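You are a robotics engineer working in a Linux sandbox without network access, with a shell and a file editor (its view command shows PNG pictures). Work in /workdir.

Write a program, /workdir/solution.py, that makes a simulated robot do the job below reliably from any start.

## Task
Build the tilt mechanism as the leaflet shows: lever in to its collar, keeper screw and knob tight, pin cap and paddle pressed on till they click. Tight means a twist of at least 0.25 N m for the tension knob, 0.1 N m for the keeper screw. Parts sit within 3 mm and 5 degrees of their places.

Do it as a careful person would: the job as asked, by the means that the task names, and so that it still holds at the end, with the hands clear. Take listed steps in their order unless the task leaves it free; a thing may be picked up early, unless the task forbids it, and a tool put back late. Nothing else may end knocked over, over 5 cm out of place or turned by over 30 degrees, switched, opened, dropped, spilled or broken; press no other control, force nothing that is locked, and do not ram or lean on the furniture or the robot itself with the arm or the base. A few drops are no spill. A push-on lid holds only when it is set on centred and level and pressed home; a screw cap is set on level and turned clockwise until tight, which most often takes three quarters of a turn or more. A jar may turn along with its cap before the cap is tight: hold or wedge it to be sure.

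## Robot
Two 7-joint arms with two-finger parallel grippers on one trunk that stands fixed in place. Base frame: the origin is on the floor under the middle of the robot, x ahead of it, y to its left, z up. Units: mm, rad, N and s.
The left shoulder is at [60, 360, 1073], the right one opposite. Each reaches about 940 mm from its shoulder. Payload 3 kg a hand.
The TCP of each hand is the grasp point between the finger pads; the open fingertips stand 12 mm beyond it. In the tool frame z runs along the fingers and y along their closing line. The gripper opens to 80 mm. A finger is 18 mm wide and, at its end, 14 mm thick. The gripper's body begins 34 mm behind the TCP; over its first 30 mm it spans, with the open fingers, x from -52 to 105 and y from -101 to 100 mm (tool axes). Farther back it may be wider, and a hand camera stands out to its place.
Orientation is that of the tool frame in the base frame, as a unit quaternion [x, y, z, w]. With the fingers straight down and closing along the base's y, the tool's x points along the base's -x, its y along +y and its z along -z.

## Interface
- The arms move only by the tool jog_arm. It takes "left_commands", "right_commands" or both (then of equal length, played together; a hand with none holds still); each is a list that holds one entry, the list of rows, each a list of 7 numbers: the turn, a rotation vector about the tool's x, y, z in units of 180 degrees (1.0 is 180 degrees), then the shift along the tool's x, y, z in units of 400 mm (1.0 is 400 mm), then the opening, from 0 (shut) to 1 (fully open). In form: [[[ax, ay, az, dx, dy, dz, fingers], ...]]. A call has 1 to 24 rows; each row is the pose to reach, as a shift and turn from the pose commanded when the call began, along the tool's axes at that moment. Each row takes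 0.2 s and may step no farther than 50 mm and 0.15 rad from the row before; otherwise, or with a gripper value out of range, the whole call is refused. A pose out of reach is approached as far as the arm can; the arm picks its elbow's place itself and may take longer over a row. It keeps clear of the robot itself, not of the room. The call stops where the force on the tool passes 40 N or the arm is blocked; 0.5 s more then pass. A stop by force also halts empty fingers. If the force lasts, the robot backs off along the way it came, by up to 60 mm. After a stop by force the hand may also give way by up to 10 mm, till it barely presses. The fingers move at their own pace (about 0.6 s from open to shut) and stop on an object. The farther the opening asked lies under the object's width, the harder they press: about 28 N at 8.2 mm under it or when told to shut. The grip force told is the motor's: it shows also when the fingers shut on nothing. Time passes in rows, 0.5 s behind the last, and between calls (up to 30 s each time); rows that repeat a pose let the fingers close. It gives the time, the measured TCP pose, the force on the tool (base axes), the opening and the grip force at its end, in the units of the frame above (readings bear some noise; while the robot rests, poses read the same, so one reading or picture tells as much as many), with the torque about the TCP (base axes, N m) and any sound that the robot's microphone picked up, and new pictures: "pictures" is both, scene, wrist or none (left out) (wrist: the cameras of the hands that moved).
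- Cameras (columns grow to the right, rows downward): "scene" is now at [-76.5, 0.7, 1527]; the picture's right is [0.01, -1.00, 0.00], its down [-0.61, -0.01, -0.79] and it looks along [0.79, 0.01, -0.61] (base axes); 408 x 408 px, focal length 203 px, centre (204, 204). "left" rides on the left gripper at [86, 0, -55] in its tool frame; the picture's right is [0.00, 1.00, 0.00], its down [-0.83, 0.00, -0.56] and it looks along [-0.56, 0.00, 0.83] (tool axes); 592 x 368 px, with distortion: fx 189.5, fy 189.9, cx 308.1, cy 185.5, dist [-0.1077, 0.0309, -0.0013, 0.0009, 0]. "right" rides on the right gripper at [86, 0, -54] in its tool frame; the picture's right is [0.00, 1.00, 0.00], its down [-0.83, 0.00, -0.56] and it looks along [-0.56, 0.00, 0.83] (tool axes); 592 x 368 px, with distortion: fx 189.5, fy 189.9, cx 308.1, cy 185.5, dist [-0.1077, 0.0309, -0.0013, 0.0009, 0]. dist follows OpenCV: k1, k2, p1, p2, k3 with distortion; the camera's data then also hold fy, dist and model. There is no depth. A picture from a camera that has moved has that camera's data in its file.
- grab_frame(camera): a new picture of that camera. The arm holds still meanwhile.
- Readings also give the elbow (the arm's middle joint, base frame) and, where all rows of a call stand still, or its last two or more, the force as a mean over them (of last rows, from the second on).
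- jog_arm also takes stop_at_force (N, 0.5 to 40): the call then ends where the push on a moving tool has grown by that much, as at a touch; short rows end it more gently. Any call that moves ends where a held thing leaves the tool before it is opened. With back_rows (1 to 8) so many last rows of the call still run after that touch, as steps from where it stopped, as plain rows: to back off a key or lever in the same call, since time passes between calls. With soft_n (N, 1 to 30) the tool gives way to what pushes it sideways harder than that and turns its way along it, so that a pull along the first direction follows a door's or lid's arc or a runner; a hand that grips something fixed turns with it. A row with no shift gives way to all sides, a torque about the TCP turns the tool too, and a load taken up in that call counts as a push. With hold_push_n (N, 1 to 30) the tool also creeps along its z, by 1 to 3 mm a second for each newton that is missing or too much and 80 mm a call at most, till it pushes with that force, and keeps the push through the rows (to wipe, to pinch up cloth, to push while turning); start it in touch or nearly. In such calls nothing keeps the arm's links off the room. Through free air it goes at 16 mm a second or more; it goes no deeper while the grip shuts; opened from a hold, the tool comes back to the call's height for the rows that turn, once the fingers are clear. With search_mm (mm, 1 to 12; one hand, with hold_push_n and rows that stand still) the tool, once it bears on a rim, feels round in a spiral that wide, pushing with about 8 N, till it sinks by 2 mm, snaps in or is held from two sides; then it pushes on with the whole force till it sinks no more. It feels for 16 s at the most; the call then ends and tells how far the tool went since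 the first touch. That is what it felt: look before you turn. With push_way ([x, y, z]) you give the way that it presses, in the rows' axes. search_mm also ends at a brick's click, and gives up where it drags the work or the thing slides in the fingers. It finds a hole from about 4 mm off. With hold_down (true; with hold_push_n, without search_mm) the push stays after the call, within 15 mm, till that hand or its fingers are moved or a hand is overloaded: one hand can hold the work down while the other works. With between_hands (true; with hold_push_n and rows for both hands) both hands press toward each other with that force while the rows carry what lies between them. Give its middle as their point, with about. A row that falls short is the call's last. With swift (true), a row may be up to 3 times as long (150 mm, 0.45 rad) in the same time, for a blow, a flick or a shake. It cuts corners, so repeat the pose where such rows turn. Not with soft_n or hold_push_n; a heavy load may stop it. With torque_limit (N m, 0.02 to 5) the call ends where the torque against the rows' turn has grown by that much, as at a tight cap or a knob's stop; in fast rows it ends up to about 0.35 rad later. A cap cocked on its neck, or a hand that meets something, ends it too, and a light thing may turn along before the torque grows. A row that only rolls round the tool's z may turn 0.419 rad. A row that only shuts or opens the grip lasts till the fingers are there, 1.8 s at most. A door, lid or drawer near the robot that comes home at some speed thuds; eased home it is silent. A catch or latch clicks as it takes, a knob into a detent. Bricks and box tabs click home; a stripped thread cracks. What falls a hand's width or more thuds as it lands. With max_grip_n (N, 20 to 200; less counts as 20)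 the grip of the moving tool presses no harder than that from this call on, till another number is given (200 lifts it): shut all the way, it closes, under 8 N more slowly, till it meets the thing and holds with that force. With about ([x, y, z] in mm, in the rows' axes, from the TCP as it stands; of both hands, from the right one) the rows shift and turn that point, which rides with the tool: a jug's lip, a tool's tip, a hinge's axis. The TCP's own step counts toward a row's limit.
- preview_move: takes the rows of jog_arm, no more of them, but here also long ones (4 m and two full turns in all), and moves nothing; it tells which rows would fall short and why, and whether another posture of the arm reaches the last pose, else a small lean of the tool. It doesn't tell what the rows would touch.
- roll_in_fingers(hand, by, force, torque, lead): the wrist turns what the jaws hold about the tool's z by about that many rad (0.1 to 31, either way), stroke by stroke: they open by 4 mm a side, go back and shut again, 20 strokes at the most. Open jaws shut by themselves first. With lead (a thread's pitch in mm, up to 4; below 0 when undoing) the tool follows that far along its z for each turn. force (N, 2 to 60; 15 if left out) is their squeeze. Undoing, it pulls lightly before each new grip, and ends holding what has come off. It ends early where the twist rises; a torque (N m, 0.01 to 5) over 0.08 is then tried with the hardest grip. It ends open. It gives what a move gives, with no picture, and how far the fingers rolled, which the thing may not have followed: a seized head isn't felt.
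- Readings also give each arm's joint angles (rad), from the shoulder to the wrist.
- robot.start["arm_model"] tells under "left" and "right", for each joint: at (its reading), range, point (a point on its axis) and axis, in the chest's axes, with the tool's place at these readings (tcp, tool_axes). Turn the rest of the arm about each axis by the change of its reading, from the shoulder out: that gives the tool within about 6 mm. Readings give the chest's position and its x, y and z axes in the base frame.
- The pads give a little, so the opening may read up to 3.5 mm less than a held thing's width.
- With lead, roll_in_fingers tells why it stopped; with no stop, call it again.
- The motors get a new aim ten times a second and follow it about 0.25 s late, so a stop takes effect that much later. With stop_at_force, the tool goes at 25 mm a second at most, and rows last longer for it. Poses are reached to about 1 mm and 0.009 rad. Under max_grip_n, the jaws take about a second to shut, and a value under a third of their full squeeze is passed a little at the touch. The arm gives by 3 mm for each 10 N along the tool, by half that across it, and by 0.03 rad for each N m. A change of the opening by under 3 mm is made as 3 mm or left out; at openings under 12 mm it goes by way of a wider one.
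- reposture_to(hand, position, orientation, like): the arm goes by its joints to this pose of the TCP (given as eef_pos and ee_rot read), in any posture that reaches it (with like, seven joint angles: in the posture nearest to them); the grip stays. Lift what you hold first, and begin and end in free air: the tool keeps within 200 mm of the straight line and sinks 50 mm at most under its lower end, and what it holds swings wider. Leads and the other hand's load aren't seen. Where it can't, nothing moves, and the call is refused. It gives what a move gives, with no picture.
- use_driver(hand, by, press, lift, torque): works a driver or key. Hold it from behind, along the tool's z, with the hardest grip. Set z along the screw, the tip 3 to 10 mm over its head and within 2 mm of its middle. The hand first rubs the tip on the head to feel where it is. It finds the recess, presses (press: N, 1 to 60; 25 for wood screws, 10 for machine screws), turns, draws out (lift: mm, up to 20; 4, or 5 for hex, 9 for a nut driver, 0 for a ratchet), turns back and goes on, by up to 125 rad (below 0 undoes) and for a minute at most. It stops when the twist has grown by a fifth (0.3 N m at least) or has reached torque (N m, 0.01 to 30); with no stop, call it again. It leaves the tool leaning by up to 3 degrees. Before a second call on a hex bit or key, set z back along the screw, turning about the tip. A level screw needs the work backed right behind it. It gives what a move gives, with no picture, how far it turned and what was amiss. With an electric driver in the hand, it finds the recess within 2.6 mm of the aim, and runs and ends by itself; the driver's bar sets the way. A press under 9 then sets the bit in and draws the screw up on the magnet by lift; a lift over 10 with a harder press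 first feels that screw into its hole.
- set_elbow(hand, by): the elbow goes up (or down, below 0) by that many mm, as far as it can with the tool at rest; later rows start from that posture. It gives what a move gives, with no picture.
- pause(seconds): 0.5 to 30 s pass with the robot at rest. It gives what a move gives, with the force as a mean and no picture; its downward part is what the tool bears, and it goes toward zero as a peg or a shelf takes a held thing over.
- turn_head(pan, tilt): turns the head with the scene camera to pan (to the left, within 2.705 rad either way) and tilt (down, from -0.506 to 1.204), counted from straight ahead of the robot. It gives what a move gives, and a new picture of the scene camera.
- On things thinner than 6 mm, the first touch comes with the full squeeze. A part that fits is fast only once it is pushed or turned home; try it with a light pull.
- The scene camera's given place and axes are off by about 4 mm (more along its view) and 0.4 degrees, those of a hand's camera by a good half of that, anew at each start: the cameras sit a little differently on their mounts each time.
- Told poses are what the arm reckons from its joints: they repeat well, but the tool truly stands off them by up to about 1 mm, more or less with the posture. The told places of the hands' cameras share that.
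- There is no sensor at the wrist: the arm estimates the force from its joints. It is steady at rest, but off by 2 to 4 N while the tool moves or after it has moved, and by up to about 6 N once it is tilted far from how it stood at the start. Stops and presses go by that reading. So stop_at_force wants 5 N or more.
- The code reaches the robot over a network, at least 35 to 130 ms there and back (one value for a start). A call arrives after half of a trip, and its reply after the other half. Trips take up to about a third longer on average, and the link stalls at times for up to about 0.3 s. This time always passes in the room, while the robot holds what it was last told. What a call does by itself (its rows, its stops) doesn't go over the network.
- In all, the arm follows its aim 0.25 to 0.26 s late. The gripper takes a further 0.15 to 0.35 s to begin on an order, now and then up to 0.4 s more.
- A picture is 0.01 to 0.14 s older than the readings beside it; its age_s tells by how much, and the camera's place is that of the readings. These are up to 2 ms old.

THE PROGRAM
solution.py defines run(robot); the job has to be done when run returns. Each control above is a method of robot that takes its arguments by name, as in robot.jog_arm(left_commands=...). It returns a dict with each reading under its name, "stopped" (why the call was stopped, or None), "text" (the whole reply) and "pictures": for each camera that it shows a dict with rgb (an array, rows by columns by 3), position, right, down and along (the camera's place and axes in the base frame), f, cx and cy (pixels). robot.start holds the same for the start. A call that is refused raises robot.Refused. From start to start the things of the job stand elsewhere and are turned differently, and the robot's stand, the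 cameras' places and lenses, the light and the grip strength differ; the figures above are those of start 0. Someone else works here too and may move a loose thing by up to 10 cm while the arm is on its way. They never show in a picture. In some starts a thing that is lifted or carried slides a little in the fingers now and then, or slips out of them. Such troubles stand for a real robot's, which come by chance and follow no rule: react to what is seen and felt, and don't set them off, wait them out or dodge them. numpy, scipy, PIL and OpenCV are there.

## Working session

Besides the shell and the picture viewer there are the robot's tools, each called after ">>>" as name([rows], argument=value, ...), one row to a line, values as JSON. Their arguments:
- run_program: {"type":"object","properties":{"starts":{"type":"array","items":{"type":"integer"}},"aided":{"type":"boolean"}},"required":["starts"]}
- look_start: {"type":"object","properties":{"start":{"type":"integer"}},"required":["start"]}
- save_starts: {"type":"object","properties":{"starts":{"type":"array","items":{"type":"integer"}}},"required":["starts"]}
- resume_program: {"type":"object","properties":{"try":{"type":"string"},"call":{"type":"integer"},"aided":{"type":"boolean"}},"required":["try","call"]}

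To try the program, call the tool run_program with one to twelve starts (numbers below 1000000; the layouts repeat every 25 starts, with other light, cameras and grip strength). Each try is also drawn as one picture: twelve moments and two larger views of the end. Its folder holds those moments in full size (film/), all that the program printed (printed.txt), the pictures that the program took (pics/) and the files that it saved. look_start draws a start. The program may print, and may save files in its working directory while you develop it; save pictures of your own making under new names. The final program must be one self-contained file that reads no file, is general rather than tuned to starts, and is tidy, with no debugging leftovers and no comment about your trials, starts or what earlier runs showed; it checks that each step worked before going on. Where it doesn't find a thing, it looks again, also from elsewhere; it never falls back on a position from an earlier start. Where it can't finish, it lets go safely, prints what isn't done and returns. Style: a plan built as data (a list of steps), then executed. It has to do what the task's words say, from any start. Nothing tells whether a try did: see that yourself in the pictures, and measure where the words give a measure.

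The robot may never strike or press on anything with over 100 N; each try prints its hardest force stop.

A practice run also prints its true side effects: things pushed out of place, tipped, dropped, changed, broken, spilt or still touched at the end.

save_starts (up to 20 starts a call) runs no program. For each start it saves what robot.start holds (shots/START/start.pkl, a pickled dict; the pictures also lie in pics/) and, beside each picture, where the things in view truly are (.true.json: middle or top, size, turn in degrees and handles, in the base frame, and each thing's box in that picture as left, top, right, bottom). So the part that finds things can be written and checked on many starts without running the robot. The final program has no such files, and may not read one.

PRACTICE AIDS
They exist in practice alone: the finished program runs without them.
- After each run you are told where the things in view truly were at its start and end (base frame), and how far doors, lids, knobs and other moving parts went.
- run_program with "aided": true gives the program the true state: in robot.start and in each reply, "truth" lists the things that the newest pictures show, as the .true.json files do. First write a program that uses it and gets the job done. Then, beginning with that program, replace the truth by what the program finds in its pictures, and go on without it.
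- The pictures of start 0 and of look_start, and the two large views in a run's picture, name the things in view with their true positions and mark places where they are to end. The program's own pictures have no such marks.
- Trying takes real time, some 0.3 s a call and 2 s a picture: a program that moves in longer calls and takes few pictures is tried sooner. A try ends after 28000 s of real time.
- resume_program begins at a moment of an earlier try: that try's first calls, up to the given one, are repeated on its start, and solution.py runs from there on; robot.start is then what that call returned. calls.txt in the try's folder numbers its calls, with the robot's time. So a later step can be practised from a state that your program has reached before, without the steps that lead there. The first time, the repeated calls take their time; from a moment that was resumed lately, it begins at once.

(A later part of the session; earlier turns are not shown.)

View /tmp/o.png

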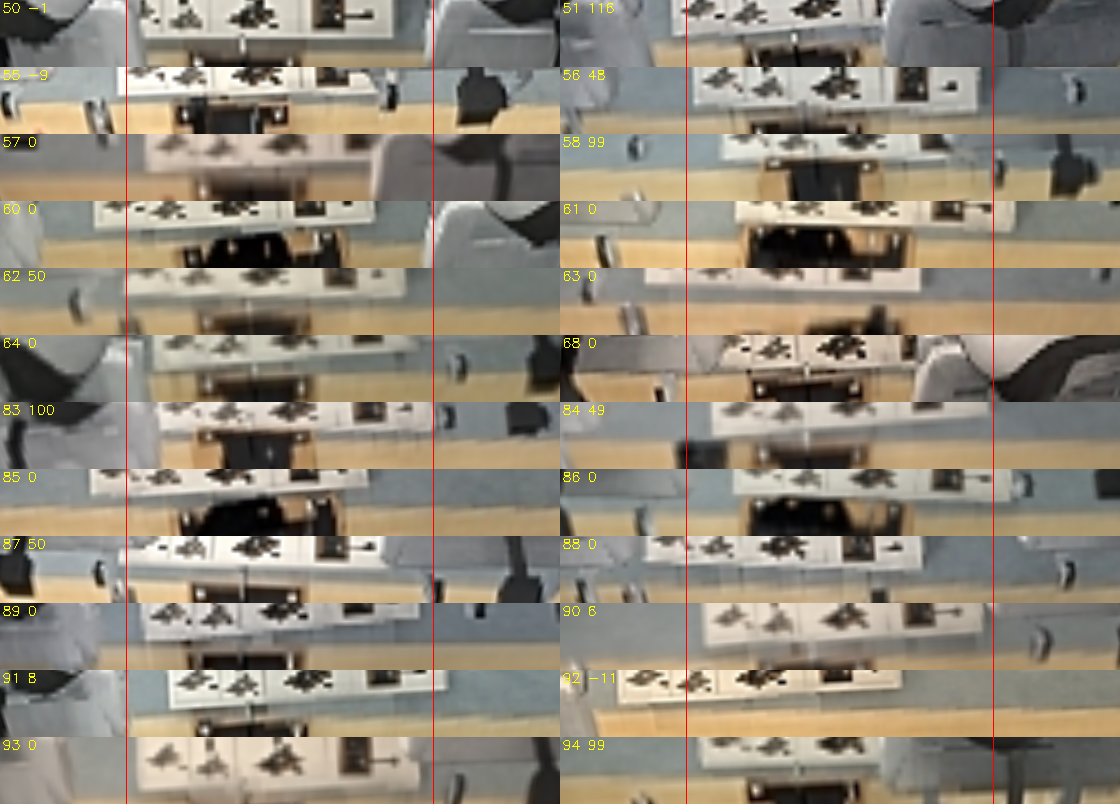

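```bash
cd /workdir && cat src/e_bench.py && cat src/h_steps.py
```

```text
# ---------------------------------------------------------------- the bench: where things are, and the ways between them

class Bench:
    """What is known of the table, and motions that keep clear of it."""

    def __init__(self, robot):
        self.hands = self.left, self.right = Hand(robot, "left"), Hand(robot, "right")
        self.left.other, self.right.other = self.right, self.left
        self.poses = {}  # the board and the loose things
        self.mounted = {}  # the parts on the plate, in its frame
        self.missing = {}  # where parts that are being looked for were last; the hands still keep clear of there
        self.rivals = {}  # other places at which the survey saw something like a part
        self.watcher = None  # the hand that last measured the plate
        self.homes = {}  # where things lay before they were first taken
        self.screw_tight = False

    @property
    def board(self):
        return self.poses["board"]

    def hand_for(self, name):
        if name == DRIVER and name in self.poses and self.middle(name)[1] > self.board[1, 3] + 60:
            return self.left
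        return getattr(self, PARTS[name].hand)

    def pose(self, name):
        for hand in self.hands:
            if hand.held == name:
                return hand.pose @ inv(hand.grip.pose)
        return self.poses["plate"] @ self.mounted[name] if name in self.mounted else self.poses[name]

    def middle(self, name):
        return apply(self.pose(name), SHAPES[name].middle)

    def seat(self, name):
        if name == "paddle":
            return self.pose("lever") @ inv(SEATS["lever"]) @ SEATS[name]
        return self.poses["plate"] @ SEATS[name]

    def things(self, *but):
        names = [*self.poses, *self.mounted, *(hand.held for hand in self.hands if hand.held)]
        return [(SHAPES[name], self.pose(name)) for name in names if name not in but]

    def points(self, *but):
        ghosts = [(SHAPES[name], pose) for name, pose in self.missing.items()]
        return np.vstack([apply(pose, shape.cloud) for shape, pose in self.things(*but) + ghosts])

    def cloud(self, hand, *but):
        """Points on everything that the hand must not meet."""
        other = hand.other
        arm = other.arm.links(other.joints[None])[0][:, None] + 75 * unit(np.indices((3, 3, 3)).reshape(3, -1).T - 1)
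        return np.vstack([self.points(hand.held, *but), apply(other.pose, other.shape().cloud), arm.reshape(-1, 3)])

    def headroom(self, shape, pose):
        corners = apply(pose, shape.corners)
        return (corners[:, 2] - floor(self.board, corners, 1.5)).min()

    def room(self, hand, tool, cloud):
        """The room around a hand and its load."""
        bodies = [(hand.shape(), tool)] + ([(SHAPES[hand.held], tool @ inv(hand.grip.pose))] if hand.held else [])
        return min(min(gap(*body, cloud), self.headroom(*body)) for body in bodies)

    def rate(self, hand, ways, opening, cloud, costs=0, tight=1.0):
        """The index and the cost of the best of several ways, each a list of poses of the tool."""
        shape, best, least = hand.shape(min(opening, 80)), None, np.inf
        costs = np.zeros(len(ways)) + costs
        open_ways = [i for i, way in enumerate(ways) if all(self.headroom(shape, tool) > 0.3 for tool in way)]
        if not open_ways:
            return best, least
        strain, joints = hand.arm.strain([ways[i][end] for end in (0, -1) for i in open_ways])
        costs = costs[open_ways] + strain.reshape(2, -1).max(0)
        costs += [3 * sum(map(hand.failures, ways[i])) for i in open_ways]
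        links = hand.arm.links(joints[:len(open_ways)])
        for k in np.argsort(costs):
            if costs[k] - 0.3 >= least:
                break
            over = links[k][links[k][:, 0] > 460]
            if (over[:, 2] < BOARD + 75).any() or norm(cloud[::3, None] - links[k][-3:]).min() < 75:
                continue
            gaps = []
            for tool in ways[open_ways[k]]:
                gaps.append(gap(shape, tool, cloud))
                if gaps[-1] < tight:
                    break
            cost = costs[k] + 4 / (min(gaps) + 1) - 0.01 * np.mean(gaps) if min(gaps) >= tight else np.inf
            if cost < least:
                best, least = open_ways[k], cost
        return best, least

    def path(self, hand, start, goal, joints, cloud):
        """Rows that rise as far as is needed to pass over things, and the last joints; None if there is no way."""
        ends = [(pose[:3, 3], self.room(hand, pose, cloud) - 1.5) for pose in (start, goal)]
        wanted = lambda pose: min(20, *(room + 0.1 * norm(pose[:3, 3] - end) for end, room in ends))
        needed = lambda pose: min(6, *(room + 0.03 * norm(pose[:3, 3] - end) - 1 for end, room in ends))
        raised = lambda pose, z: shift(0, 0, max(z - pose[2, 3], 0)) @ pose
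        least = min(start[2, 3], goal[2, 3])
        if not hand.held and norm(goal[:2, 3] - start[:2, 3]) > 60:
            least = max(least, OVERHEAD + 15)
        best, most = None, -np.inf
        for back, z in itertools.product((0, 60), least + np.arange(0, 330, 22)):
            away, near = start @ shift(0, 0, -back), goal @ shift(0, 0, -back)
            across, last = hand.sweep(raised(away, z), raised(near, z), joints)
            if last is None:
                continue
            poses = hand.route([away, raised(away, z)], 20, start=start) + across + hand.route([near, goal], 20, start=across[-1])
            spare = np.inf
            for pose in poses:
                room = self.room(hand, pose, cloud)
                spare = min(spare, room - wanted(pose)) if room >= needed(pose) else -np.inf
                if spare <= most + 1:
                    break
            else:
                best, most = (poses, last), spare
            if most >= -1:
                break
        return best

    def follow(self, hand, poses, cloud):
        """Runs through rows: quickly in the open, and slowly and by feel where they near something."""
        low = lambda pose: apply(pose, hand.shape().corners)[:, 2].min() < OVERHEAD
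        rooms = [self.room(hand, pose, cloud) for pose in [hand.aim, *poses]]
        close = [min(before, after) < 18 or (low(b) and b[2, 3] < a[2, 3] - 1)
                 for before, after, a, b in zip(rooms, rooms[1:], [hand.aim, *poses], poses)]
        for careful, run in itertools.groupby(zip(close, poses), key=lambda pair: pair[0]):
            rows = [pose for _, pose in run]
            reply = hand.rows(rows, **({"stop_at_force": min(11 + 0.7 * norm(hand.force), 26)} if careful else {}))
            if reply["stopped"] or hand.short_of(rows[-1]):
                hand.barred.append(poses[-1])
                raise Trouble(f"the {hand.name} hand did not get through: {reply['stopped'] or 'out of reach'}")

    def journey(self, hand, goal, cloud):
        """The rows to the goal, if need be by way of a step aside or of an easy posture."""
        direct = self.path(hand, hand.aim, goal, hand.joints, cloud)
        if direct:
            return direct[0]
        easy = [shift(620, self.board[1, 3] + 260 * hand.side, 1000) @ turn(Z, roll) @ DOWN for roll in (0, 90, -90)]
        for via in [shift(step) @ hand.aim for step in (-100 * X, 100 * Z)] + easy:
            first = self.path(hand, hand.aim, via, hand.joints, cloud)
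            second = first and self.path(hand, via, goal, first[1], cloud)
            if second:
                return first[0] + second[0]
        hand.barred.append(goal)
        raise Trouble(f"the {hand.name} hand has no free way")

    def travel(self, hand, goal, opening=None):
        """Goes to the goal and ends there with the given opening."""
        if hand.drift > 1.3 and not hand.held:
            self.park(hand)
        opening, cloud = hand.asked if opening is None else opening, self.cloud(hand)
        hand.fingers(min(hand.asked, opening))
        self.follow(hand, self.journey(hand, goal, cloud), cloud)
        hand.fingers(opening)

    def park(self, hand):
        """Takes a hand out of the way; one that holds the screwdriver stays over the table."""
        goal = shift(720, self.board[1, 3] + 400 * hand.side, 1030) @ DOWN if hand.held else parked(hand)
        if hand.held in (None, DRIVER) and hand.miss(goal) > 20:
            cloud = self.cloud(hand)
            self.follow(hand, self.journey(hand, goal, cloud), cloud)
        if hand.drift > 0.45 and not hand.held:
            hand.reposture(goal)

    def unwind(self, hand):
        """Gets an arm out of a posture from which it finds no way: straight up, then by its joints to where it parks."""
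        height = self.points(hand.held, "surroundings")[:, 2].max() + 170
        hand.feel(shift(0, 0, max(height - hand.aim[2, 3], 0)) @ hand.aim, force=12, step=5)
        if hand.pose[2, 3] > height - 30:
            hand.reposture(shift(250 * bool(hand.held), 0, max(height - parked(hand)[2, 3], 0)) @ parked(hand))


OVERHEAD = BOARD + 86  # no loose thing reaches above this


def parked(hand):
    return shift(470, 420 * hand.side, 1040) @ DOWN


def gap(shape, pose, cloud):
    """The room between a shape and the cloud, up to 40 mm."""
    near = apply(inv(pose), cloud)
    near = near[((near > shape.corners.min(0) - 40) & (near < shape.corners.max(0) + 40)).all(1)]
    return min(shape.distance(near).min(), 40) if len(near) else 40


# ---------------------------------------------------------------- the steps

KNOB_LEAD = 1.5
SLID_OUT = 182.5  # the screwdriver's tip should be no farther from the left hand's grasp point
STROKE_LEAD = 0.75  # how far the keeper screw sinks in one stroke
DRIVEN = (-3.8, 0.5)  # between these heights over the driven screw's top the screwdriver's tip is in its recess
LOOSE = 5.5  # and below this one it may be in the recess of the screw that is not yet driven
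PRESSES = (8, 14, 20, 25, 29, 33, 36, 42, 50)
NUDGES = [np.zeros(3)] * 2 + [apply(turn(Z, degrees), (size, 0, 0)) for size, degrees in
                              ((1, 0), (1, 180), (1, 90), (1, 270), (2, 45), (2, 225), (2, 135), (2, 315), (2.5, 180), (2.5, 0))]
# The screwdriver's pose as it passes from hand to hand, and the left hand's grips from behind.
# The two hands close crosswise, so that each one's pads true up what the other's leave free.
MEETING = frame((0, 4, 3), (680, -130, 920))
FROM_BEHIND, FROM_ASIDE = grips(180, 29.2, (0,), (90, 270)), PARTS[DRIVER].grips[:2]
# Where the left hand holds against the push of the right one.
BACKINGS = {"cap": SEATS["pin"] @ shift(0, 0, 91.5), "paddle": frame(Y, (LEVER_HOLE[0], 33, 36))}


def clear_ground(bench, poses):
    """Moves aside what stands where the plate is to come."""
    for name in movable(bench):
        if min(gap(SHAPES["plate"], pose, apply(bench.pose(name), SHAPES[name].cloud)) for pose in poses) < 9:
            set_aside(bench, name)


def hold_board(bench, hand):
    """Presses the board down with the shut fingers; the push lasts till the hand is moved."""
    spots = apply(bench.board, list(itertools.product((-150, -110, -70, -30), hand.side * np.arange(260, 440, 35), [17])))
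    ways = [[shift(spot + up * Z) @ turn(Z, roll) @ DOWN for up in (0, 70)] for spot in spots for roll in (0, 45, -45, 90, -90)]
    best, _ = bench.rate(hand, ways, 0, bench.cloud(hand), tight=6)
    if best is None:
        raise Trouble("there is no room to hold the board")
    bench.travel(hand, ways[best][1], 0)
    hand.feel(shift(0, 0, -8) @ ways[best][0], step=3)
    hand.rows([hand.aim] * 6, hold_push_n=20, hold_down=True)


def draw_plate(bench):
    """Hooks the shut fingers behind the nearer cheek and draws the plate toward the robot."""
    plate = bench.poses["plate"]
    toward = -np.sign(plate[0, 1]) * plate[:3, 1]
    pull = toward * np.clip(plate[0, 3] - 790, 30, 90)
    clear_ground(bench, [shift(share * pull) @ plate for share in (0.5, 1)])
    hooks = [shift(10 * toward) @ plate @ shift(-5, 0, 52) @ turn(Z, 90 * np.sign(plate[0, 1])) @ turn(Y, pitch) @ DOWN
             for pitch in (-15, -22, -29)]
    rated = [(*bench.rate(hand, [[hook, shift(0, 0, 40) @ hook] for hook in hooks], 0, bench.points()), hand) for hand in bench.hands]
    best, _, hand = min(rated, key=lambda r: r[1])
    if best is None:
        raise Trouble("the plate is out of reach")
    bench.park(hand)
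    hold_board(bench, hand.other)
    bench.travel(hand, shift(0, 0, 40) @ hooks[best], 0)
    if not hand.feel(hooks[best], step=4):
        hand.feel(shift(pull + 10 * toward + 14 * Z) @ hooks[best], force=36, step=5)
    hand.feel(shift(-6 * toward) @ hand.aim, shift(0, 0, 40) @ hand.aim, force=15, step=5)
    hand.other.line(shift(0, 0, 30) @ hand.other.aim, step=6)


def bring_plate(bench):
    work = bench.board @ WORK
    clear_ground(bench, [work])
    if "plate" not in bench.poses:
        locate(bench, "plate")
    if apart(bench.poses["plate"], work) > 6:
        if not direct_move(bench, "plate", on_floor(work), bench.hands, movable(bench)):
            draw_plate(bench)
            withdraw(bench)
            survey(bench)  # the board may have slid along
        hand = fetch(bench, "plate", on_floor(work)).hand
        set_down(bench, hand, on_floor(work))
    sight_plate(bench, bench.left)
    if apart(bench.poses["plate"], work) > 10:
        raise Trouble("the plate is not at the place for the work")


def bring(bench, name):
    """Fetches a part and holds it before its seat; returns the turn that it has there."""
    hand = bench.hand_for(name)
    if bench.watcher is not hand:
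        sight_plate(bench, hand)
    fetch(bench, name, in_seat(bench, name))
    return approach(bench, hand, in_seat(bench, name))


def take_aim(bench, hand):
    """Measures the load and, where enough of it shows, the plate in one picture."""
    shot = hand.look()
    shot.blockers.append((hand.other.shape(), hand.other.pose))
    if hand.held != DRIVER:
        check_load(bench, hand, shot)
    found = fit_plate(bench, bench.poses["plate"], [shot], 1.5, (4, 3, 2, 1.5))
    if found.support > 0.3 and found.count > 100:
        bench.poses["plate"] = found.pose


def insert(bench, hand, spin):
    """Slides the load into its seat by feel; where it bears on something, tries a little to the sides."""
    name, part = hand.held, PARTS[hand.held]
    take_aim(bench, hand)
    seat, way = bench.seat(name), np.array(part.way, float)
    at = lambda point: seat @ shift(point) @ spin @ hand.grip.pose
    hand.feel(at(way[0]))
    depth = way[0, 2]
    for count, nudge in enumerate(NUDGES):
        ahead = [(*way[np.abs(way[:, 2] - depth).argmin(), :2], depth), *way[way[:, 2] < depth], way[-1] - 3 * Z]
        hand.feel(*(at(point + nudge[:2] @ part.stray) for point in ahead), force=part.push if count else 6, step=part.pace)
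        if not hand.bears(hand.grip):
            raise Trouble(f"the {name} has left the fingers")
        depth = (inv(seat) @ bench.pose(name))[2, 3]
        if depth - way[-1, 2] <= part.home + count * part.give:
< truncated lines 297-370 >
...ch) and seated(bench, name, [right.look()]) is None:
                left.feel(shift(15 * bench.poses["plate"][:3, 1]) @ left.aim, force=15, step=5)
                check_seat(bench, right, name)
                idle = touch(bench, left, bench.poses["plate"] @ BACKINGS[name])
        if not clicked(bench):
            squeeze(bench, (idle, touch(bench, right, bench.pose(name) @ shift(0, 0, SHAPES[name].size[2] + 2))))
        left.feel(shift(15 * bench.poses["plate"][:3, 1]) @ left.aim, force=15, step=5)
    check_seat(bench, right, name)
    if not clicked(bench):
        raise Trouble(f"the {name} has not clicked")


def screw_on_knob(bench):
    """Sets the knob on the stud and turns it till it is down and tight."""
    hand = bench.left
    if "knob" in bench.mounted:
        grip, place = PARTS["knob"].grips[0], on_floor(bench.pose("knob"))
        cost, pose = access(bench, hand, "knob", grip, place, bench.cloud(hand, "knob"))
        if cost == np.inf:
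            raise Trouble("there is no room to turn the knob")
        bench.travel(hand, shift(0, 0, 50) @ pose @ grip.pose, grip.width + 12)
        hand.feel(pose @ grip.pose, step=4)
    else:
        insert(bench, hand, bring(bench, "knob"))
        grip, hand.held, hand.grip = hand.grip, None, None
    to_go, tight = (bench.mounted["knob"] - SEATS["knob"])[2, 3], False
    for _ in range(8):
        reply = hand.work("roll_in_fingers", by=20, force=30, torque=0.4, lead=KNOB_LEAD)
        to_go, tight = to_go - reply["fingers rolled"] * KNOB_LEAD / (2 * np.pi), "twist" in (reply["stopped"] or "")
        if reply["stopped"] or to_go < -5:
            break
    if tight and to_go > 3.5:  # it has jammed on the way down
        hand.work("roll_in_fingers", by=-3, force=30, torque=1, lead=-KNOB_LEAD)
    bench.mounted["knob"] = SEATS["knob"] @ shift(0, 0, 0 if tight and to_go < 3.5 else np.clip(to_go, 5, 10))
    hand.asked = 0
    hand.fingers(grip.width + 10)
    hand.feel(shift(0, 0, 45) @ hand.aim, force=12, step=5)
    if not (tight and to_go < 3.5):
        raise Trouble("the knob is not down and tight")
    check_seat(bench, hand, "knob")


def hand_over(bench, giver, choices):
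    """Passes the screwdriver to the other hand, which takes it in one of the given grips."""
    taker = giver.other
    bench.park(taker)
    bench.travel(giver, MEETING @ giver.grip.pose)
    shots = [giver.look()]
    check_load(bench, giver, shots[0])
    ways = [[bench.pose(DRIVER) @ grip.pose @ shift(0, 0, -out) for out in (0, 25, 55)] for grip in choices]
    best, _ = bench.rate(taker, ways, 46, bench.cloud(taker), [grip.cost for grip in choices])
    if best is None:
        raise Trouble("there is no room to pass the screwdriver")
    bench.travel(taker, ways[best][-1], 46)
    shots.append(taker.look())
    shots[1].blockers.append((giver.shape(), giver.pose))
    pose = fit(SHAPES[DRIVER], bench.pose(DRIVER), shots, (1.5, 1.5, 1.5, 1, 1, 1)).pose
    for roll in (0, 7.5, -7.5, 15, -15, 0):  # the opening tells when the pads lie on the flats of the handle
        grip = replace(choices[best], pose=turn(Z, roll) @ choices[best].pose)
        taker.fingers(46)
        if not taker.feel(pose @ grip.pose, force=8, step=5):
            taker.fingers(0)
        if not grip.width + 0.6 < taker.opening < 38:
            break
    if not taker.bears(grip):
        taker.fingers(46)
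        taker.feel(ways[best][-1], force=15, step=5)
        raise Trouble(f"the {taker.name} hand did not get hold of the screwdriver")
    taker.held, taker.move, taker.grip = DRIVER, replace(giver.move, grip=grip), grip
    giver.grip = replace(giver.grip, width=38)
    let_go(giver)
    giver.line(giver.aim @ shift(0, 0, -50), step=15)
    bench.park(giver)


def sight_tip(hand):
    """Measures where the screwdriver's tip is: how far out by a touch on the board below, and how far aside by sight."""
    touched, length = hand.feel(shift(0, 0, -70) @ hand.aim, force=5), hand.pose[2, 3] - BOARD
    hand.line(shift(0, 0, 45) @ hand.aim, step=10)
    tip = find_tip(hand.look(), length) if touched and hand.bears(hand.grip) else None
    if tip is not None:
        hand.grip = replace(hand.grip, pose=shift(-hand.move.grip.pose[:3, 3]) @ hand.move.grip.pose @ swing(tip, Z) @ shift(-tip))
    return tip


def reseat(hand, tip):
    """Stands the screwdriver on its tip and brings the hand over it; with a soft grip, rocks the hand down the handle."""
    hand.line(shift(0, 0, -35) @ hand.aim, step=10)
    hand.feel(shift(0, 0, -25) @ hand.aim, force=5)
    hand.line(hand.aim @ shift(tip[0], tip[1], 2), step=1.5)
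    for _ in range(6):
        if tip[2] > SLID_OUT and hand.pose[2, 3] - BOARD > SLID_OUT - 4 and hand.bears(hand.grip):
            hand.rows([hand.aim @ turn(Y, 6 * np.sin(k * np.pi / 4)) for k in range(1, 17)], hold_push_n=20, max_grip_n=20)
    hand.rows([hand.aim] * 3, max_grip_n=200)
    hand.rise(12)


def true_up(bench, hand):
    """Finds the screwdriver's tip over a free spot, and reseats it if it points far aside or has slid out."""
    spots = apply(bench.board, list(itertools.product(range(-70, 1, 10), range(100, 390, 10), [0])))
    spot = spots[cKDTree(bench.points(DRIVER)[:, :2]).query(spots[:, :2])[0].argmax()]
    bench.park(hand.other)
    approach(bench, hand, Place(shift(spot), np.outer((20, 25), Z), 0))
    tip = sight_tip(hand)
    for _ in range(2):
        if tip is not None and (norm(tip[:2] / (7, 4)) > 1 or tip[2] > SLID_OUT):
            reseat(hand, tip)
            tip = sight_tip(hand)
    return tip is not None and norm(tip[:2]) < 12 and tip[2] < SLID_OUT + 6


def lay_driver(bench, hand):
    """For a screwdriver that has slid down in the left hand: stands its tip on the board, leans it over and lets go."""
    spot = apply(bench.board, (-65, 220, 0))
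    hand.grip = replace(hand.grip, pose=shift(0, 0, 216 - hand.grip.pose[2, 3]) @ hand.grip.pose, width=45)
    bench.park(hand.other)
    bench.travel(hand, shift(spot + 245 * Z) @ turn(Z, 90) @ DOWN)
    hand.feel(shift(0, 0, -90) @ hand.aim, force=5, step=3)
    hand.feel(*(about(shift(0, 0, 2) @ hand.aim, spot, turn(X, -degrees)) for degrees in range(5, 71, 5)), force=12, step=5)
    bench.poses[DRIVER] = shift(spot + 102 * Y) @ turn(Z, 90) @ resting(DRIVER, *PARTS[DRIVER].rests[0])
    let_go(hand)


def pick_driver(bench):
    """Ends with the screwdriver in the right hand; where that cannot get at it, the left one passes it over."""
    if fetch(bench, DRIVER, on_floor(MEETING)).hand is bench.left:
        hand_over(bench, bench.left, FROM_ASIDE)


def take_driver(bench):
    """Ends with the screwdriver held from behind by the left hand."""
    if bench.left.held != DRIVER:
        pick_driver(bench)
        lay = bench.right.move.source
        flats = inv(lay) @ frame(lay[:3, 2], lay[:3, 3])
        hand_over(bench, bench.right, [replace(grip, pose=flats @ grip.pose) for grip in FROM_BEHIND])
    if not true_up(bench, bench.left):
        if bench.left.bears(bench.left.grip):
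            return_driver(bench)
        raise Trouble("the screwdriver does not sit straight in the left hand")


def screw_top(bench):
    """The top of the keeper screw's head, once it is driven home."""
    return bench.seat("screw") @ shift(0, 0, SHAPES["screw"].size[2])


def stroke(bench, hand, stray):
    """Winds the screwdriver back, sets its tip on the screw, presses, turns it by three quarters and lifts it.

    stray is how far the tip has moved in the tool's frame since it was seen; the turn takes that back.
    Returns the tip's height over the driven screw's top, whether the screw bore a firm twist, and the new stray.
    """
    back = np.degrees(hand.arm.limits[6, 1] - 0.5 - hand.joints[6])
    shares = np.r_[np.linspace(0, 1, int(abs(back) / 18) + 2)[1:], 1]
    hand.rows([about(hand.aim, bench.pose(DRIVER)[:3, 3], turn(Z, share * back)) for share in shares], swift=True)
    take_aim(bench, hand)
    hand.aim, hand.doubt = hand.pose, np.zeros(2)
    spot, yaw = screw_top(bench)[:3, 3], heading(bench.pose(DRIVER))
    aimed = lambda: hand.aim @ inv(hand.grip.pose)
    turned = lambda: (yaw - heading(aimed()) + 30) % 360 - 30
    at = lambda z, degrees: shift(*spot[:2], z) @ turn(Z, yaw - degrees) @ hand.grip.pose @ shift(stray * (degrees / 270 - 1))
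    twist = lambda steps, **limit: hand.rows([at(aimed()[2, 3], turned() + step) for step in steps], hold_push_n=10, **limit)

    hand.feel(at(aimed()[2, 3] - 3, 0), at(spot[2] - 6, 0), force=5, step=1.5)
    twist([0] * 3)
    tight = False
    for _ in range(8):
        if tight or turned() > 260 or not hand.bears(hand.grip):
            break
        if twist(np.arange(4, 272 - turned(), 4)[:23], torque_limit=0.3)["stopped"] or hand.moment[2] > 0.3:
            twist([0, 0, 0, 3, 6, 9, 12, 12, 12])
            tight = hand.moment[2] > 0.4
    if tight:
        twist([-4, -8])
    height = bench.pose(DRIVER)[2, 3] - spot[2]
    take_aim(bench, hand)
    stray = 0.6 * np.r_[(screw_top(bench) - bench.pose(DRIVER))[:2, 3], 0] @ hand.pose[:3, :3]  # the rest springs back
    hand.rise(12)
    return height, tight, stray


def turn_down(bench, hand, stray):
    """Makes strokes while each one sinks by what the thread allows; returns how many, and whether the screw is tight."""
    before = None
    for count in itertools.count(1):
        height, tight, stray = stroke(bench, hand, stray)
        gain, before = min(LOOSE - height, STROKE_LEAD) if count == 1 else before - height, height
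        if not hand.bears(hand.grip):
            raise Trouble("the screwdriver has left the fingers")
        if tight or height < DRIVEN[0] or not 0.2 < gain / STROKE_LEAD < 2.2:
            return count, tight and DRIVEN[0] < height < DRIVEN[1]


def drive_screw(bench):
    """Turns the keeper screw in till it is down and tight. Where the strokes stop gaining, the tip is measured anew."""
    misses = 0
    while misses < 6:
        take_driver(bench)
        approach(bench, bench.left, Place(screw_top(bench), np.outer((12, 26), Z), 0))
        strokes, tight = turn_down(bench, bench.left, NUDGES[int(misses)])
        if tight:
            bench.mounted["screw"], bench.screw_tight = SEATS["screw"], True
            return bench.left.line(shift(0, 0, 25) @ bench.left.aim, step=10)
        misses += 1 if strokes < 3 else 0.2
    raise Trouble("the keeper screw is not down and tight")


def return_driver(bench):
    home = bench.homes.get(DRIVER)
    if home is None:
        return
    if bench.left.held == DRIVER:
        hand_over(bench, bench.left, FROM_ASIDE)
    else:
        pick_driver(bench)
    set_down(bench, bench.right, on_floor(home))
    locate(bench, DRIVER)
    if apart(bench.poses[DRIVER] @ turn(Z, -heading(inv(home) @ bench.poses[DRIVER])), home) > 20:
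        raise Trouble("the screwdriver is not back in its place")
    del bench.homes[DRIVER]


def withdraw(bench):
    for hand in bench.hands:
        bench.park(hand)


# ---------------------------------------------------------------- the plan

PLAN = [
    ("find the parts", survey),
    ("bring the plate within reach of both hands", bring_plate),
    ("calibrate the hand cameras on the plate", calibrate_cameras),
    ("set the rubber stop on its peg", mount, "stop"),
    ("lower the housing between the cheeks", mount, "housing"),
    ("push the pivot pin through", mount, "pin"),
    ("press the pin cap on", press_on, "cap"),
    ("set the spring over the stud", mount, "spring"),
    ("set the sleeve over the spring", mount, "sleeve"),
    ("lay the washer on the spring", mount, "washer"),
    ("screw the tension knob on tight", screw_on_knob),
    ("push the lever in to its collar", mount, "lever"),
    ("set the keeper over the lever", mount, "keeper"),
    ("set the keeper screw in its hole", set_screw, "screw"),
    ("tighten the keeper screw", drive_screw),
    ("put the screwdriver back", return_driver),
    ("press the paddle on", press_on, "paddle"),
    ("stand the gas lift in the socket", mount, "gas lift"),
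    ("take the hands away", withdraw),
]
TRIES = 7


def put_down(bench, hand):
    """Sets the load down where it came from, or else on a free spot."""
    name, cloud = hand.held, bench.cloud(hand)
    known = {"plate": [bench.board @ WORK], DRIVER: [bench.homes.get(DRIVER)]}.get(name, []) + [hand.move.source]
    free = (pose for spot in free_spots(bench, name) for pose in free_poses(bench, name, spot, PARTS[name].rests))
    for place in map(on_floor, itertools.chain(known, free)):
        if access(bench, hand, name, hand.move.grip, place, cloud)[0] < np.inf:
            return set_down(bench, hand, place)
    raise Trouble(f"there is no place to set the {name} down")


def recover(bench):
    """After a trouble: notes what the hands have lost and sets down what they hold, except a screwdriver ready for use."""
    bench.watcher = None
    for hand in bench.hands:
        name = hand.held
        ready = name == DRIVER and hand.move.grip.pose[2, 2] < -0.99
        if hand.drift > 1.7 and name != "plate":
            bench.unwind(hand)
        if name and not hand.pinches():
            toppled = shift(bench.middle(name)) @ resting(name, *LYING)
            bench.poses[name] = grounded(name, toppled if ready else bench.pose(name), BOARD)
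            hand.held = hand.grip = None
        elif name and not ready:
            put_down(bench, hand)
        elif name and not hand.bears(hand.grip):
            lay_driver(bench, hand)


def resume(bench, action):
    """Gets ready to try a step again; the keeper and its screw may have been upset as long as they are loose."""
    recover(bench)
    if action not in (drive_screw, return_driver) and bench.left.held:
        return_driver(bench)
    for name in ("keeper", "screw"):
        if name in bench.mounted and not bench.screw_tight:
            check_seat(bench, bench.right, name)


def attempt(bench, action, *arguments):
    try:
        action(bench, *arguments)
        return True
    except Trouble as trouble:
        print(f"  trouble: {trouble}")
        return False


def give_up(bench, steps):
    for action in (recover, return_driver, withdraw):
        if "board" in bench.poses:
            any(attempt(bench, action) for _ in range(2))
    print("Not done: " + "; ".join(title for title, *_ in steps))


def run(robot):
    bench, index, failures, went_well = Bench(robot), 0, [0] * len(PLAN), True
    while index < len(PLAN):
        title, action, *part = PLAN[index]
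        print(title)
        went_well = (went_well or attempt(bench, resume, action)) and attempt(bench, action, *part)
        failures[index] += not went_well
        if failures[index] == TRIES:
            return give_up(bench, PLAN[index:])
        undone = [i for i, (_, _, *part) in enumerate(PLAN[:index]) if part and part[0] not in bench.mounted]
        index = min(undone + [index + went_well])
    print("The tilt mechanism is built.")
```

```bash
cd /workdir && cat dev/logx.py && cat /tmp/p1.py && cat dev/dryall.sh
```

```text
# ================================================================ DEV LOGGER (not part of the final program)
import pickle, os, json, time, traceback, sys
_NAMES={'mechanism plate':'plate','rubber stop':'stop','rocker housing':'housing','pivot pin':'pin','tension spring':'spring','spring sleeve':'sleeve','spring washer':'washer','height lever':'lever','lever keeper':'keeper','short gas lift':'gas lift','pin cap':'cap','tension knob':'knob','height paddle':'paddle','cross screwdriver':'screwdriver','keeper screw':'screw'}
class _D: calls=0; pics=0; clock=0; truth={}; fresh=set(); f=None; bench=None; shots=[]; step=0
def _log(*a):
    if _D.f is None: _D.f=open('log.txt','a',buffering=1)
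    _D.f.write('%4d %6.1f '%(_D.calls,_D.clock)+' '.join(str(x) for x in a)+'\n')
def _r(v,n=1): return np.round(np.asarray(v,float),n).tolist()
def _where(): return '>'.join(f.name for f in traceback.extract_stack()[:-2] if not f.name.startswith(('_','<')) and f.name not in('run','attempt','call','rows','line','main','wrapper'))[-70:]
def _err(name,pose):
    t=_D.truth.get(name)
    if t is None: return 'notruth'
    e=apply(pose,SHAPES[name].middle)-np.array(t['centre'])
    s='err%s'%_r(e)
    if name in('plate','housing','keeper'): s+=' dyaw %.1f'%((heading(pose)-t['yaw']-(-90 if name=='keeper' else 90)+180)%360-180)
    return s+(' tilt %.0f'%t.get('tilt',0))+('' if name in _D.fresh else ' STALE')
def _rel(name):
    t,p=_D.truth.get(name),_D.truth.get('plate')
    if not t or not p: return ''
    P=shift(p['centre'][0],p['centre'][1],749)@turn(Z,p['yaw']+90)
    return 'true-in-plate %s want %s'%(_r(apply(inv(P),t['centre'])),_r(apply(SEATS[name],SHAPES[name].middle)) if name in SEATS else '')
_call=Hand.call
def _call2(self,control,**a):
    try: reply=_call(self,control,**a)
    finally: _D.calls+=1
    _D.clock=reply.get('clock',0)
    opts={k:(len(v[0]) if k.endswith('commands') else v) for k,v in a.items()}
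    extra=[l for l in reply['text'].splitlines() if l.startswith('heard')] if control=='jog_arm' else [l for l in reply['text'].splitlines() if not l.startswith(('left_','right_','chest','head ','clock'))]
    _log(self.name[0],control[:4],str(opts).replace('_commands','').replace("'",'').replace('stop_at_force','saf'),'p',_r(self.pose[:3,3]),'z',_r(self.pose[:3,2],2),'F',_r(self.force),*(['M %.2f'%self.moment[2]] if 'hold_push_n' in a else []),'op %.1f'%self.opening,
         'q',_r(self.joints,1),'STOP:'+str(reply['stopped']) if reply['stopped'] else '',extra or '',_where())
    return reply
Hand.call=_call2
_track=Hand.track
def _track2(self,poses,stopped):
    _track(self,poses,stopped)
    if apart(poses[0],poses[-1])>.01:
        with open('track.txt','a') as f: f.write(json.dumps([_D.calls,self.name,bool(stopped),self.held,_r((poses[-1]-poses[-2])[:3,3],2),_r((self.pose-poses[-1])[:3,3],2),_r(rotvec(self.pose@inv(poses[-1])),2),_r(self.force),_r(self.doubt,2),round(apart(poses[0],poses[-1]),1)])+'\n')
Hand.track=_track2
def _look(self):
    reply=self.robot.grab_frame(camera=self.name); _D.calls+=1; _D.pics+=1; _D.clock=reply.get('clock',_D.clock)
    _D.fresh=set()
    for x in reply.get('truth') or []:
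        n=_NAMES.get(x['name'],x['name']); _D.truth[n]=x; _D.fresh.add(n)
    pic=reply['pictures'][self.name]; self.pose=camera_pose(pic)@inv(self.lens); shot=Shot(pic,self); shot.no=_D.calls; B=_D.bench
    os.makedirs('shots',exist_ok=True)
    pickle.dump(dict(pic={**pic,'rgb':cv2.imencode('.png',np.asarray(pic['rgb'],np.uint8))[1]},hand=self.name,truth=dict(_D.truth),fresh=_D.fresh,state=_state(B)),open('shots/%04d.pkl'%_D.calls,'wb'))
    _log(self.name[0],'LOOK',_where())
    return shot
Hand.look=_look
def _state(B):
    return dict(poses=dict(B.poses),mounted=dict(B.mounted),missing=dict(B.missing),watcher=B.watcher and B.watcher.name,homes=dict(B.homes),screw_tight=B.screw_tight,calls=_D.calls,step=_D.step,truth=dict(_D.truth),
        hands=[dict(mount=h.mount,wood=h.wood,held=h.held,grip=h.grip and dict(vars(h.grip)),sounds=list(h.sounds),barred=list(h.barred),aim=h.aim,asked=h.asked,doubt=h.doubt.copy(),move=h.move and (dict(vars(h.move.grip)),h.move.source),lens=h.lens,pose=h.pose,joints=h.joints,opening=h.opening) for h in B.hands])
_fit=fit
def fit(shape,pose,shots,slack,*a,**k):
    f=_fit(shape,pose,shots,slack,*a,**k); who=sys._getframe(1).f_code.co_name
    if who not in('examine','<listcomp>','find_board','loosen'):
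        n=next(n for n,s in SHAPES.items() if s is shape)
        _log('  FIT',who,n,'shots',[getattr(s,'no',0) for s in shots],'sup %.2f n %d'%(f.support,f.count),'moved',_r(apply(f.pose,shape.middle)-apply(pose,shape.middle)),'turned',_r(rotvec(f.pose@inv(pose))),_err(n,f.pose))
    return f
_exam=Evidence.examine
def _exam2(self,name,pose):
    f=_exam(self,name,pose)
    if sys._getframe(1).f_code.co_name=='confirm': _log('  EXAM',name,'sup %.2f n %d'%(f.support,f.count),_err(name,f.pose))
    return f
Evidence.examine=_exam2
_search=Evidence.search
def _search2(self,name,*a,**k):
    t=time.process_time(); fits=_search(self,name,*a,**k)
    _log('  SEARCH',name,' | '.join('%.2f %s'%(f.support,_err(name,f.pose)) for f in distinct(name,fits)[:3]),'cpu %.1f'%(time.process_time()-t))
    return fits
Evidence.search=_search2
_confirm=confirm
def confirm(B,name,pose):
    ok=_confirm(B,name,pose); _log('  CONFIRM',name,ok,_err(name,B.poses[name]) if ok else '', 'z',_r(B.poses[name][:3,2],2) if ok else ''); return ok
_pick=pick
def pick(B,m):
    _log('  PICK',m.name,m.hand.name,'grip',PARTS[m.name].grips.index(m.grip) if m.grip in PARTS[m.name].grips else 'S','w %.0f'%m.grip.width,'lean %.0f'%angle((m.source@m.grip.pose)[:3,2],-Z),'cost %.1f'%m.cost,'to',_r(m.target.pose[:3,3])); return _pick(B,m)
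_seat=check_seat
def check_seat(B,h,name):
    try: return _seat(B,h,name)
    finally: _log('  SEAT',name,name in B.mounted,_rel(name))
_insert=insert
def insert(B,h,spin):
    name=h.held
    try: return _insert(B,h,spin)
    finally: _log('  INSERTED',name,name in B.mounted,'in seat frame',_r((inv(B.seat(name))@h.pose@inv(h.grip.pose))[:3,3]))
_seated=seated
def seated(B,name,shots):
    p=_seated(B,name,shots); _log('  SEATED',name,p is not None,[s.no for s in shots],_rel(name)); return p
_stroke=stroke
def stroke(B,h,nudge):
    r=_stroke(B,h,nudge); t=_D.truth.get('screw',{'centre':'','yaw':''})
    _log('  STROKE height %.1f'%r[0],r[1],'stray',_r(r[2][:2]),'screw',t['centre'],t['yaw'],'op %.1f'%h.opening); return r
_ftip=find_tip
def find_tip(shot,length):
    t=_ftip(shot,length); _log('  TIP',None if t is None else _r(t),'op %.1f'%shot.opening); return t
_load=check_load
def check_load(B,h,shot):
    before=B.pose(h.held); _load(B,h,shot); _log('  LOAD',h.held,'moved',_r((B.pose(h.held)-before)[:3,3]),_err(h.held,B.pose(h.held)))
_cal=calibrate
def calibrate(h,*a):
    p=_cal(h,*a); _log('  MOUNT',h.name,_r(h.mount,2),'' if p is None else _err('plate',p)); return p
_tinit=Trouble.__init__
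def _tinit2(self,*a): _tinit(self,*a); _log('TROUBLE',*a,_where())
Trouble.__init__=_tinit2
_carry=attempt
def attempt(B,action,*a):
    _D.bench=B; k=next((i for i,p in enumerate(PLAN) if p[1] is action and p[2:]==a),-1)
    _log('==== STEP',k,action.__name__,*(a if k>=0 else ()),'cpu %.0f'%time.process_time())
    if k>=0:
        _D.step=k
        if not os.path.exists('state%02d.pkl'%k): pickle.dump(_state(B),open('state%02d.pkl'%k,'wb'))
    if _D.step>_CFG.get('until',99): raise SystemExit
    return _carry(B,action,*a)
_CFG=json.load(open('/workdir/tmp/cfg.json')) if os.path.exists('/workdir/tmp/cfg.json') else {}
_binit=Bench.__init__
def _binit2(B,robot):
    if 'state' in _CFG:
        first=pickle.load(open(_CFG['start'],'rb'))
        for k in('arm_model','pictures'): robot.start[k]=first[k]
    else: pickle.dump({k:robot.start[k] for k in robot.start},open('start.pkl','wb'))
    _binit(B,robot); _D.bench=B
    for x in robot.start.get('truth') or []: _D.truth[_NAMES.get(x['name'],x['name'])]=x
    if 'state' in _CFG:
        s=pickle.load(open(_CFG['state'],'rb')); _D.calls=s['calls']; _D.truth=s['truth']
        B.poses,B.mounted,B.missing,B.homes=s["poses"],s["mounted"],s.get("missing",{}),s.get("homes",{}); B.screw_tight=s.get("screw_tight",False); B.watcher=s['watcher'] and getattr(B,s['watcher'])
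        for h,d in zip(B.hands,s['hands']):
            for k in('mount','wood','held','sounds','barred','aim','asked','lens','doubt'): setattr(h,k,d[k])
            h.move=d['move'] and Move(0,h,h.held,Grip(**d['move'][0]),d['move'][1],None)
            h.grip=d['grip'] and Grip(**d['grip'])
Bench.__init__=_binit2
_run=run
def run(robot):
    global print
    real=print
    if 'choices' in _CFG:
        r=robot.start; pic=next(iter(r['pictures'].values()))
        _CFG.update(min(_CFG['choices'],key=lambda c:min(norm(np.array(a)-(r.get(h+'_eef_pos') or [0,0,0])) for a,h in zip(c['at'],('left','right'))) if 'left_eef_pos' not in r else norm(np.array(c['at'][0])-r['left_eef_pos'])+norm(np.array(c['at'][1])-r['right_eef_pos'])))
    def print(*a):
        _log('PRINT',*a)
        if not any(str(a[0])==p[0] for p in PLAN): real(str(_D.step),*a)
    if 'state' in _CFG:
        k=pickle.load(open(_CFG['state'],'rb'))['step']
        PLAN[:k]=[('skip',lambda b:None)]*k
    try: _run(robot)
    except SystemExit: real('until')
    except Exception:
        _log('CRASH',traceback.format_exc()); real('CRASH',traceback.format_exc()[-400:])
    _log('END cpu %.0f'%time.process_time())
import re
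def sub(f,a,b,n=1):
    p='/workdir/src/'+f; s=open(p).read()
    assert s.count(a)>=1,(f,a)
    assert n==0 or s.count(a)==n,(f,a,s.count(a))
    open(p,'w').write(s.replace(a,b))
cd /workdir; export OMP_NUM_THREADS=1 OPENBLAS_NUM_THREADS=1
echo ${@:-$(seq 0 19)} | tr ' ' '\n' | xargs -P2 -n1 python3 dev/dry.py 2>&1 | sed 's/ calls [0-9]*//; s/ short 0//; s/ | paddle:r g[12] c[0-9.]*//; s/pin:l g2 c[0-9.]*//' | sort -n
```

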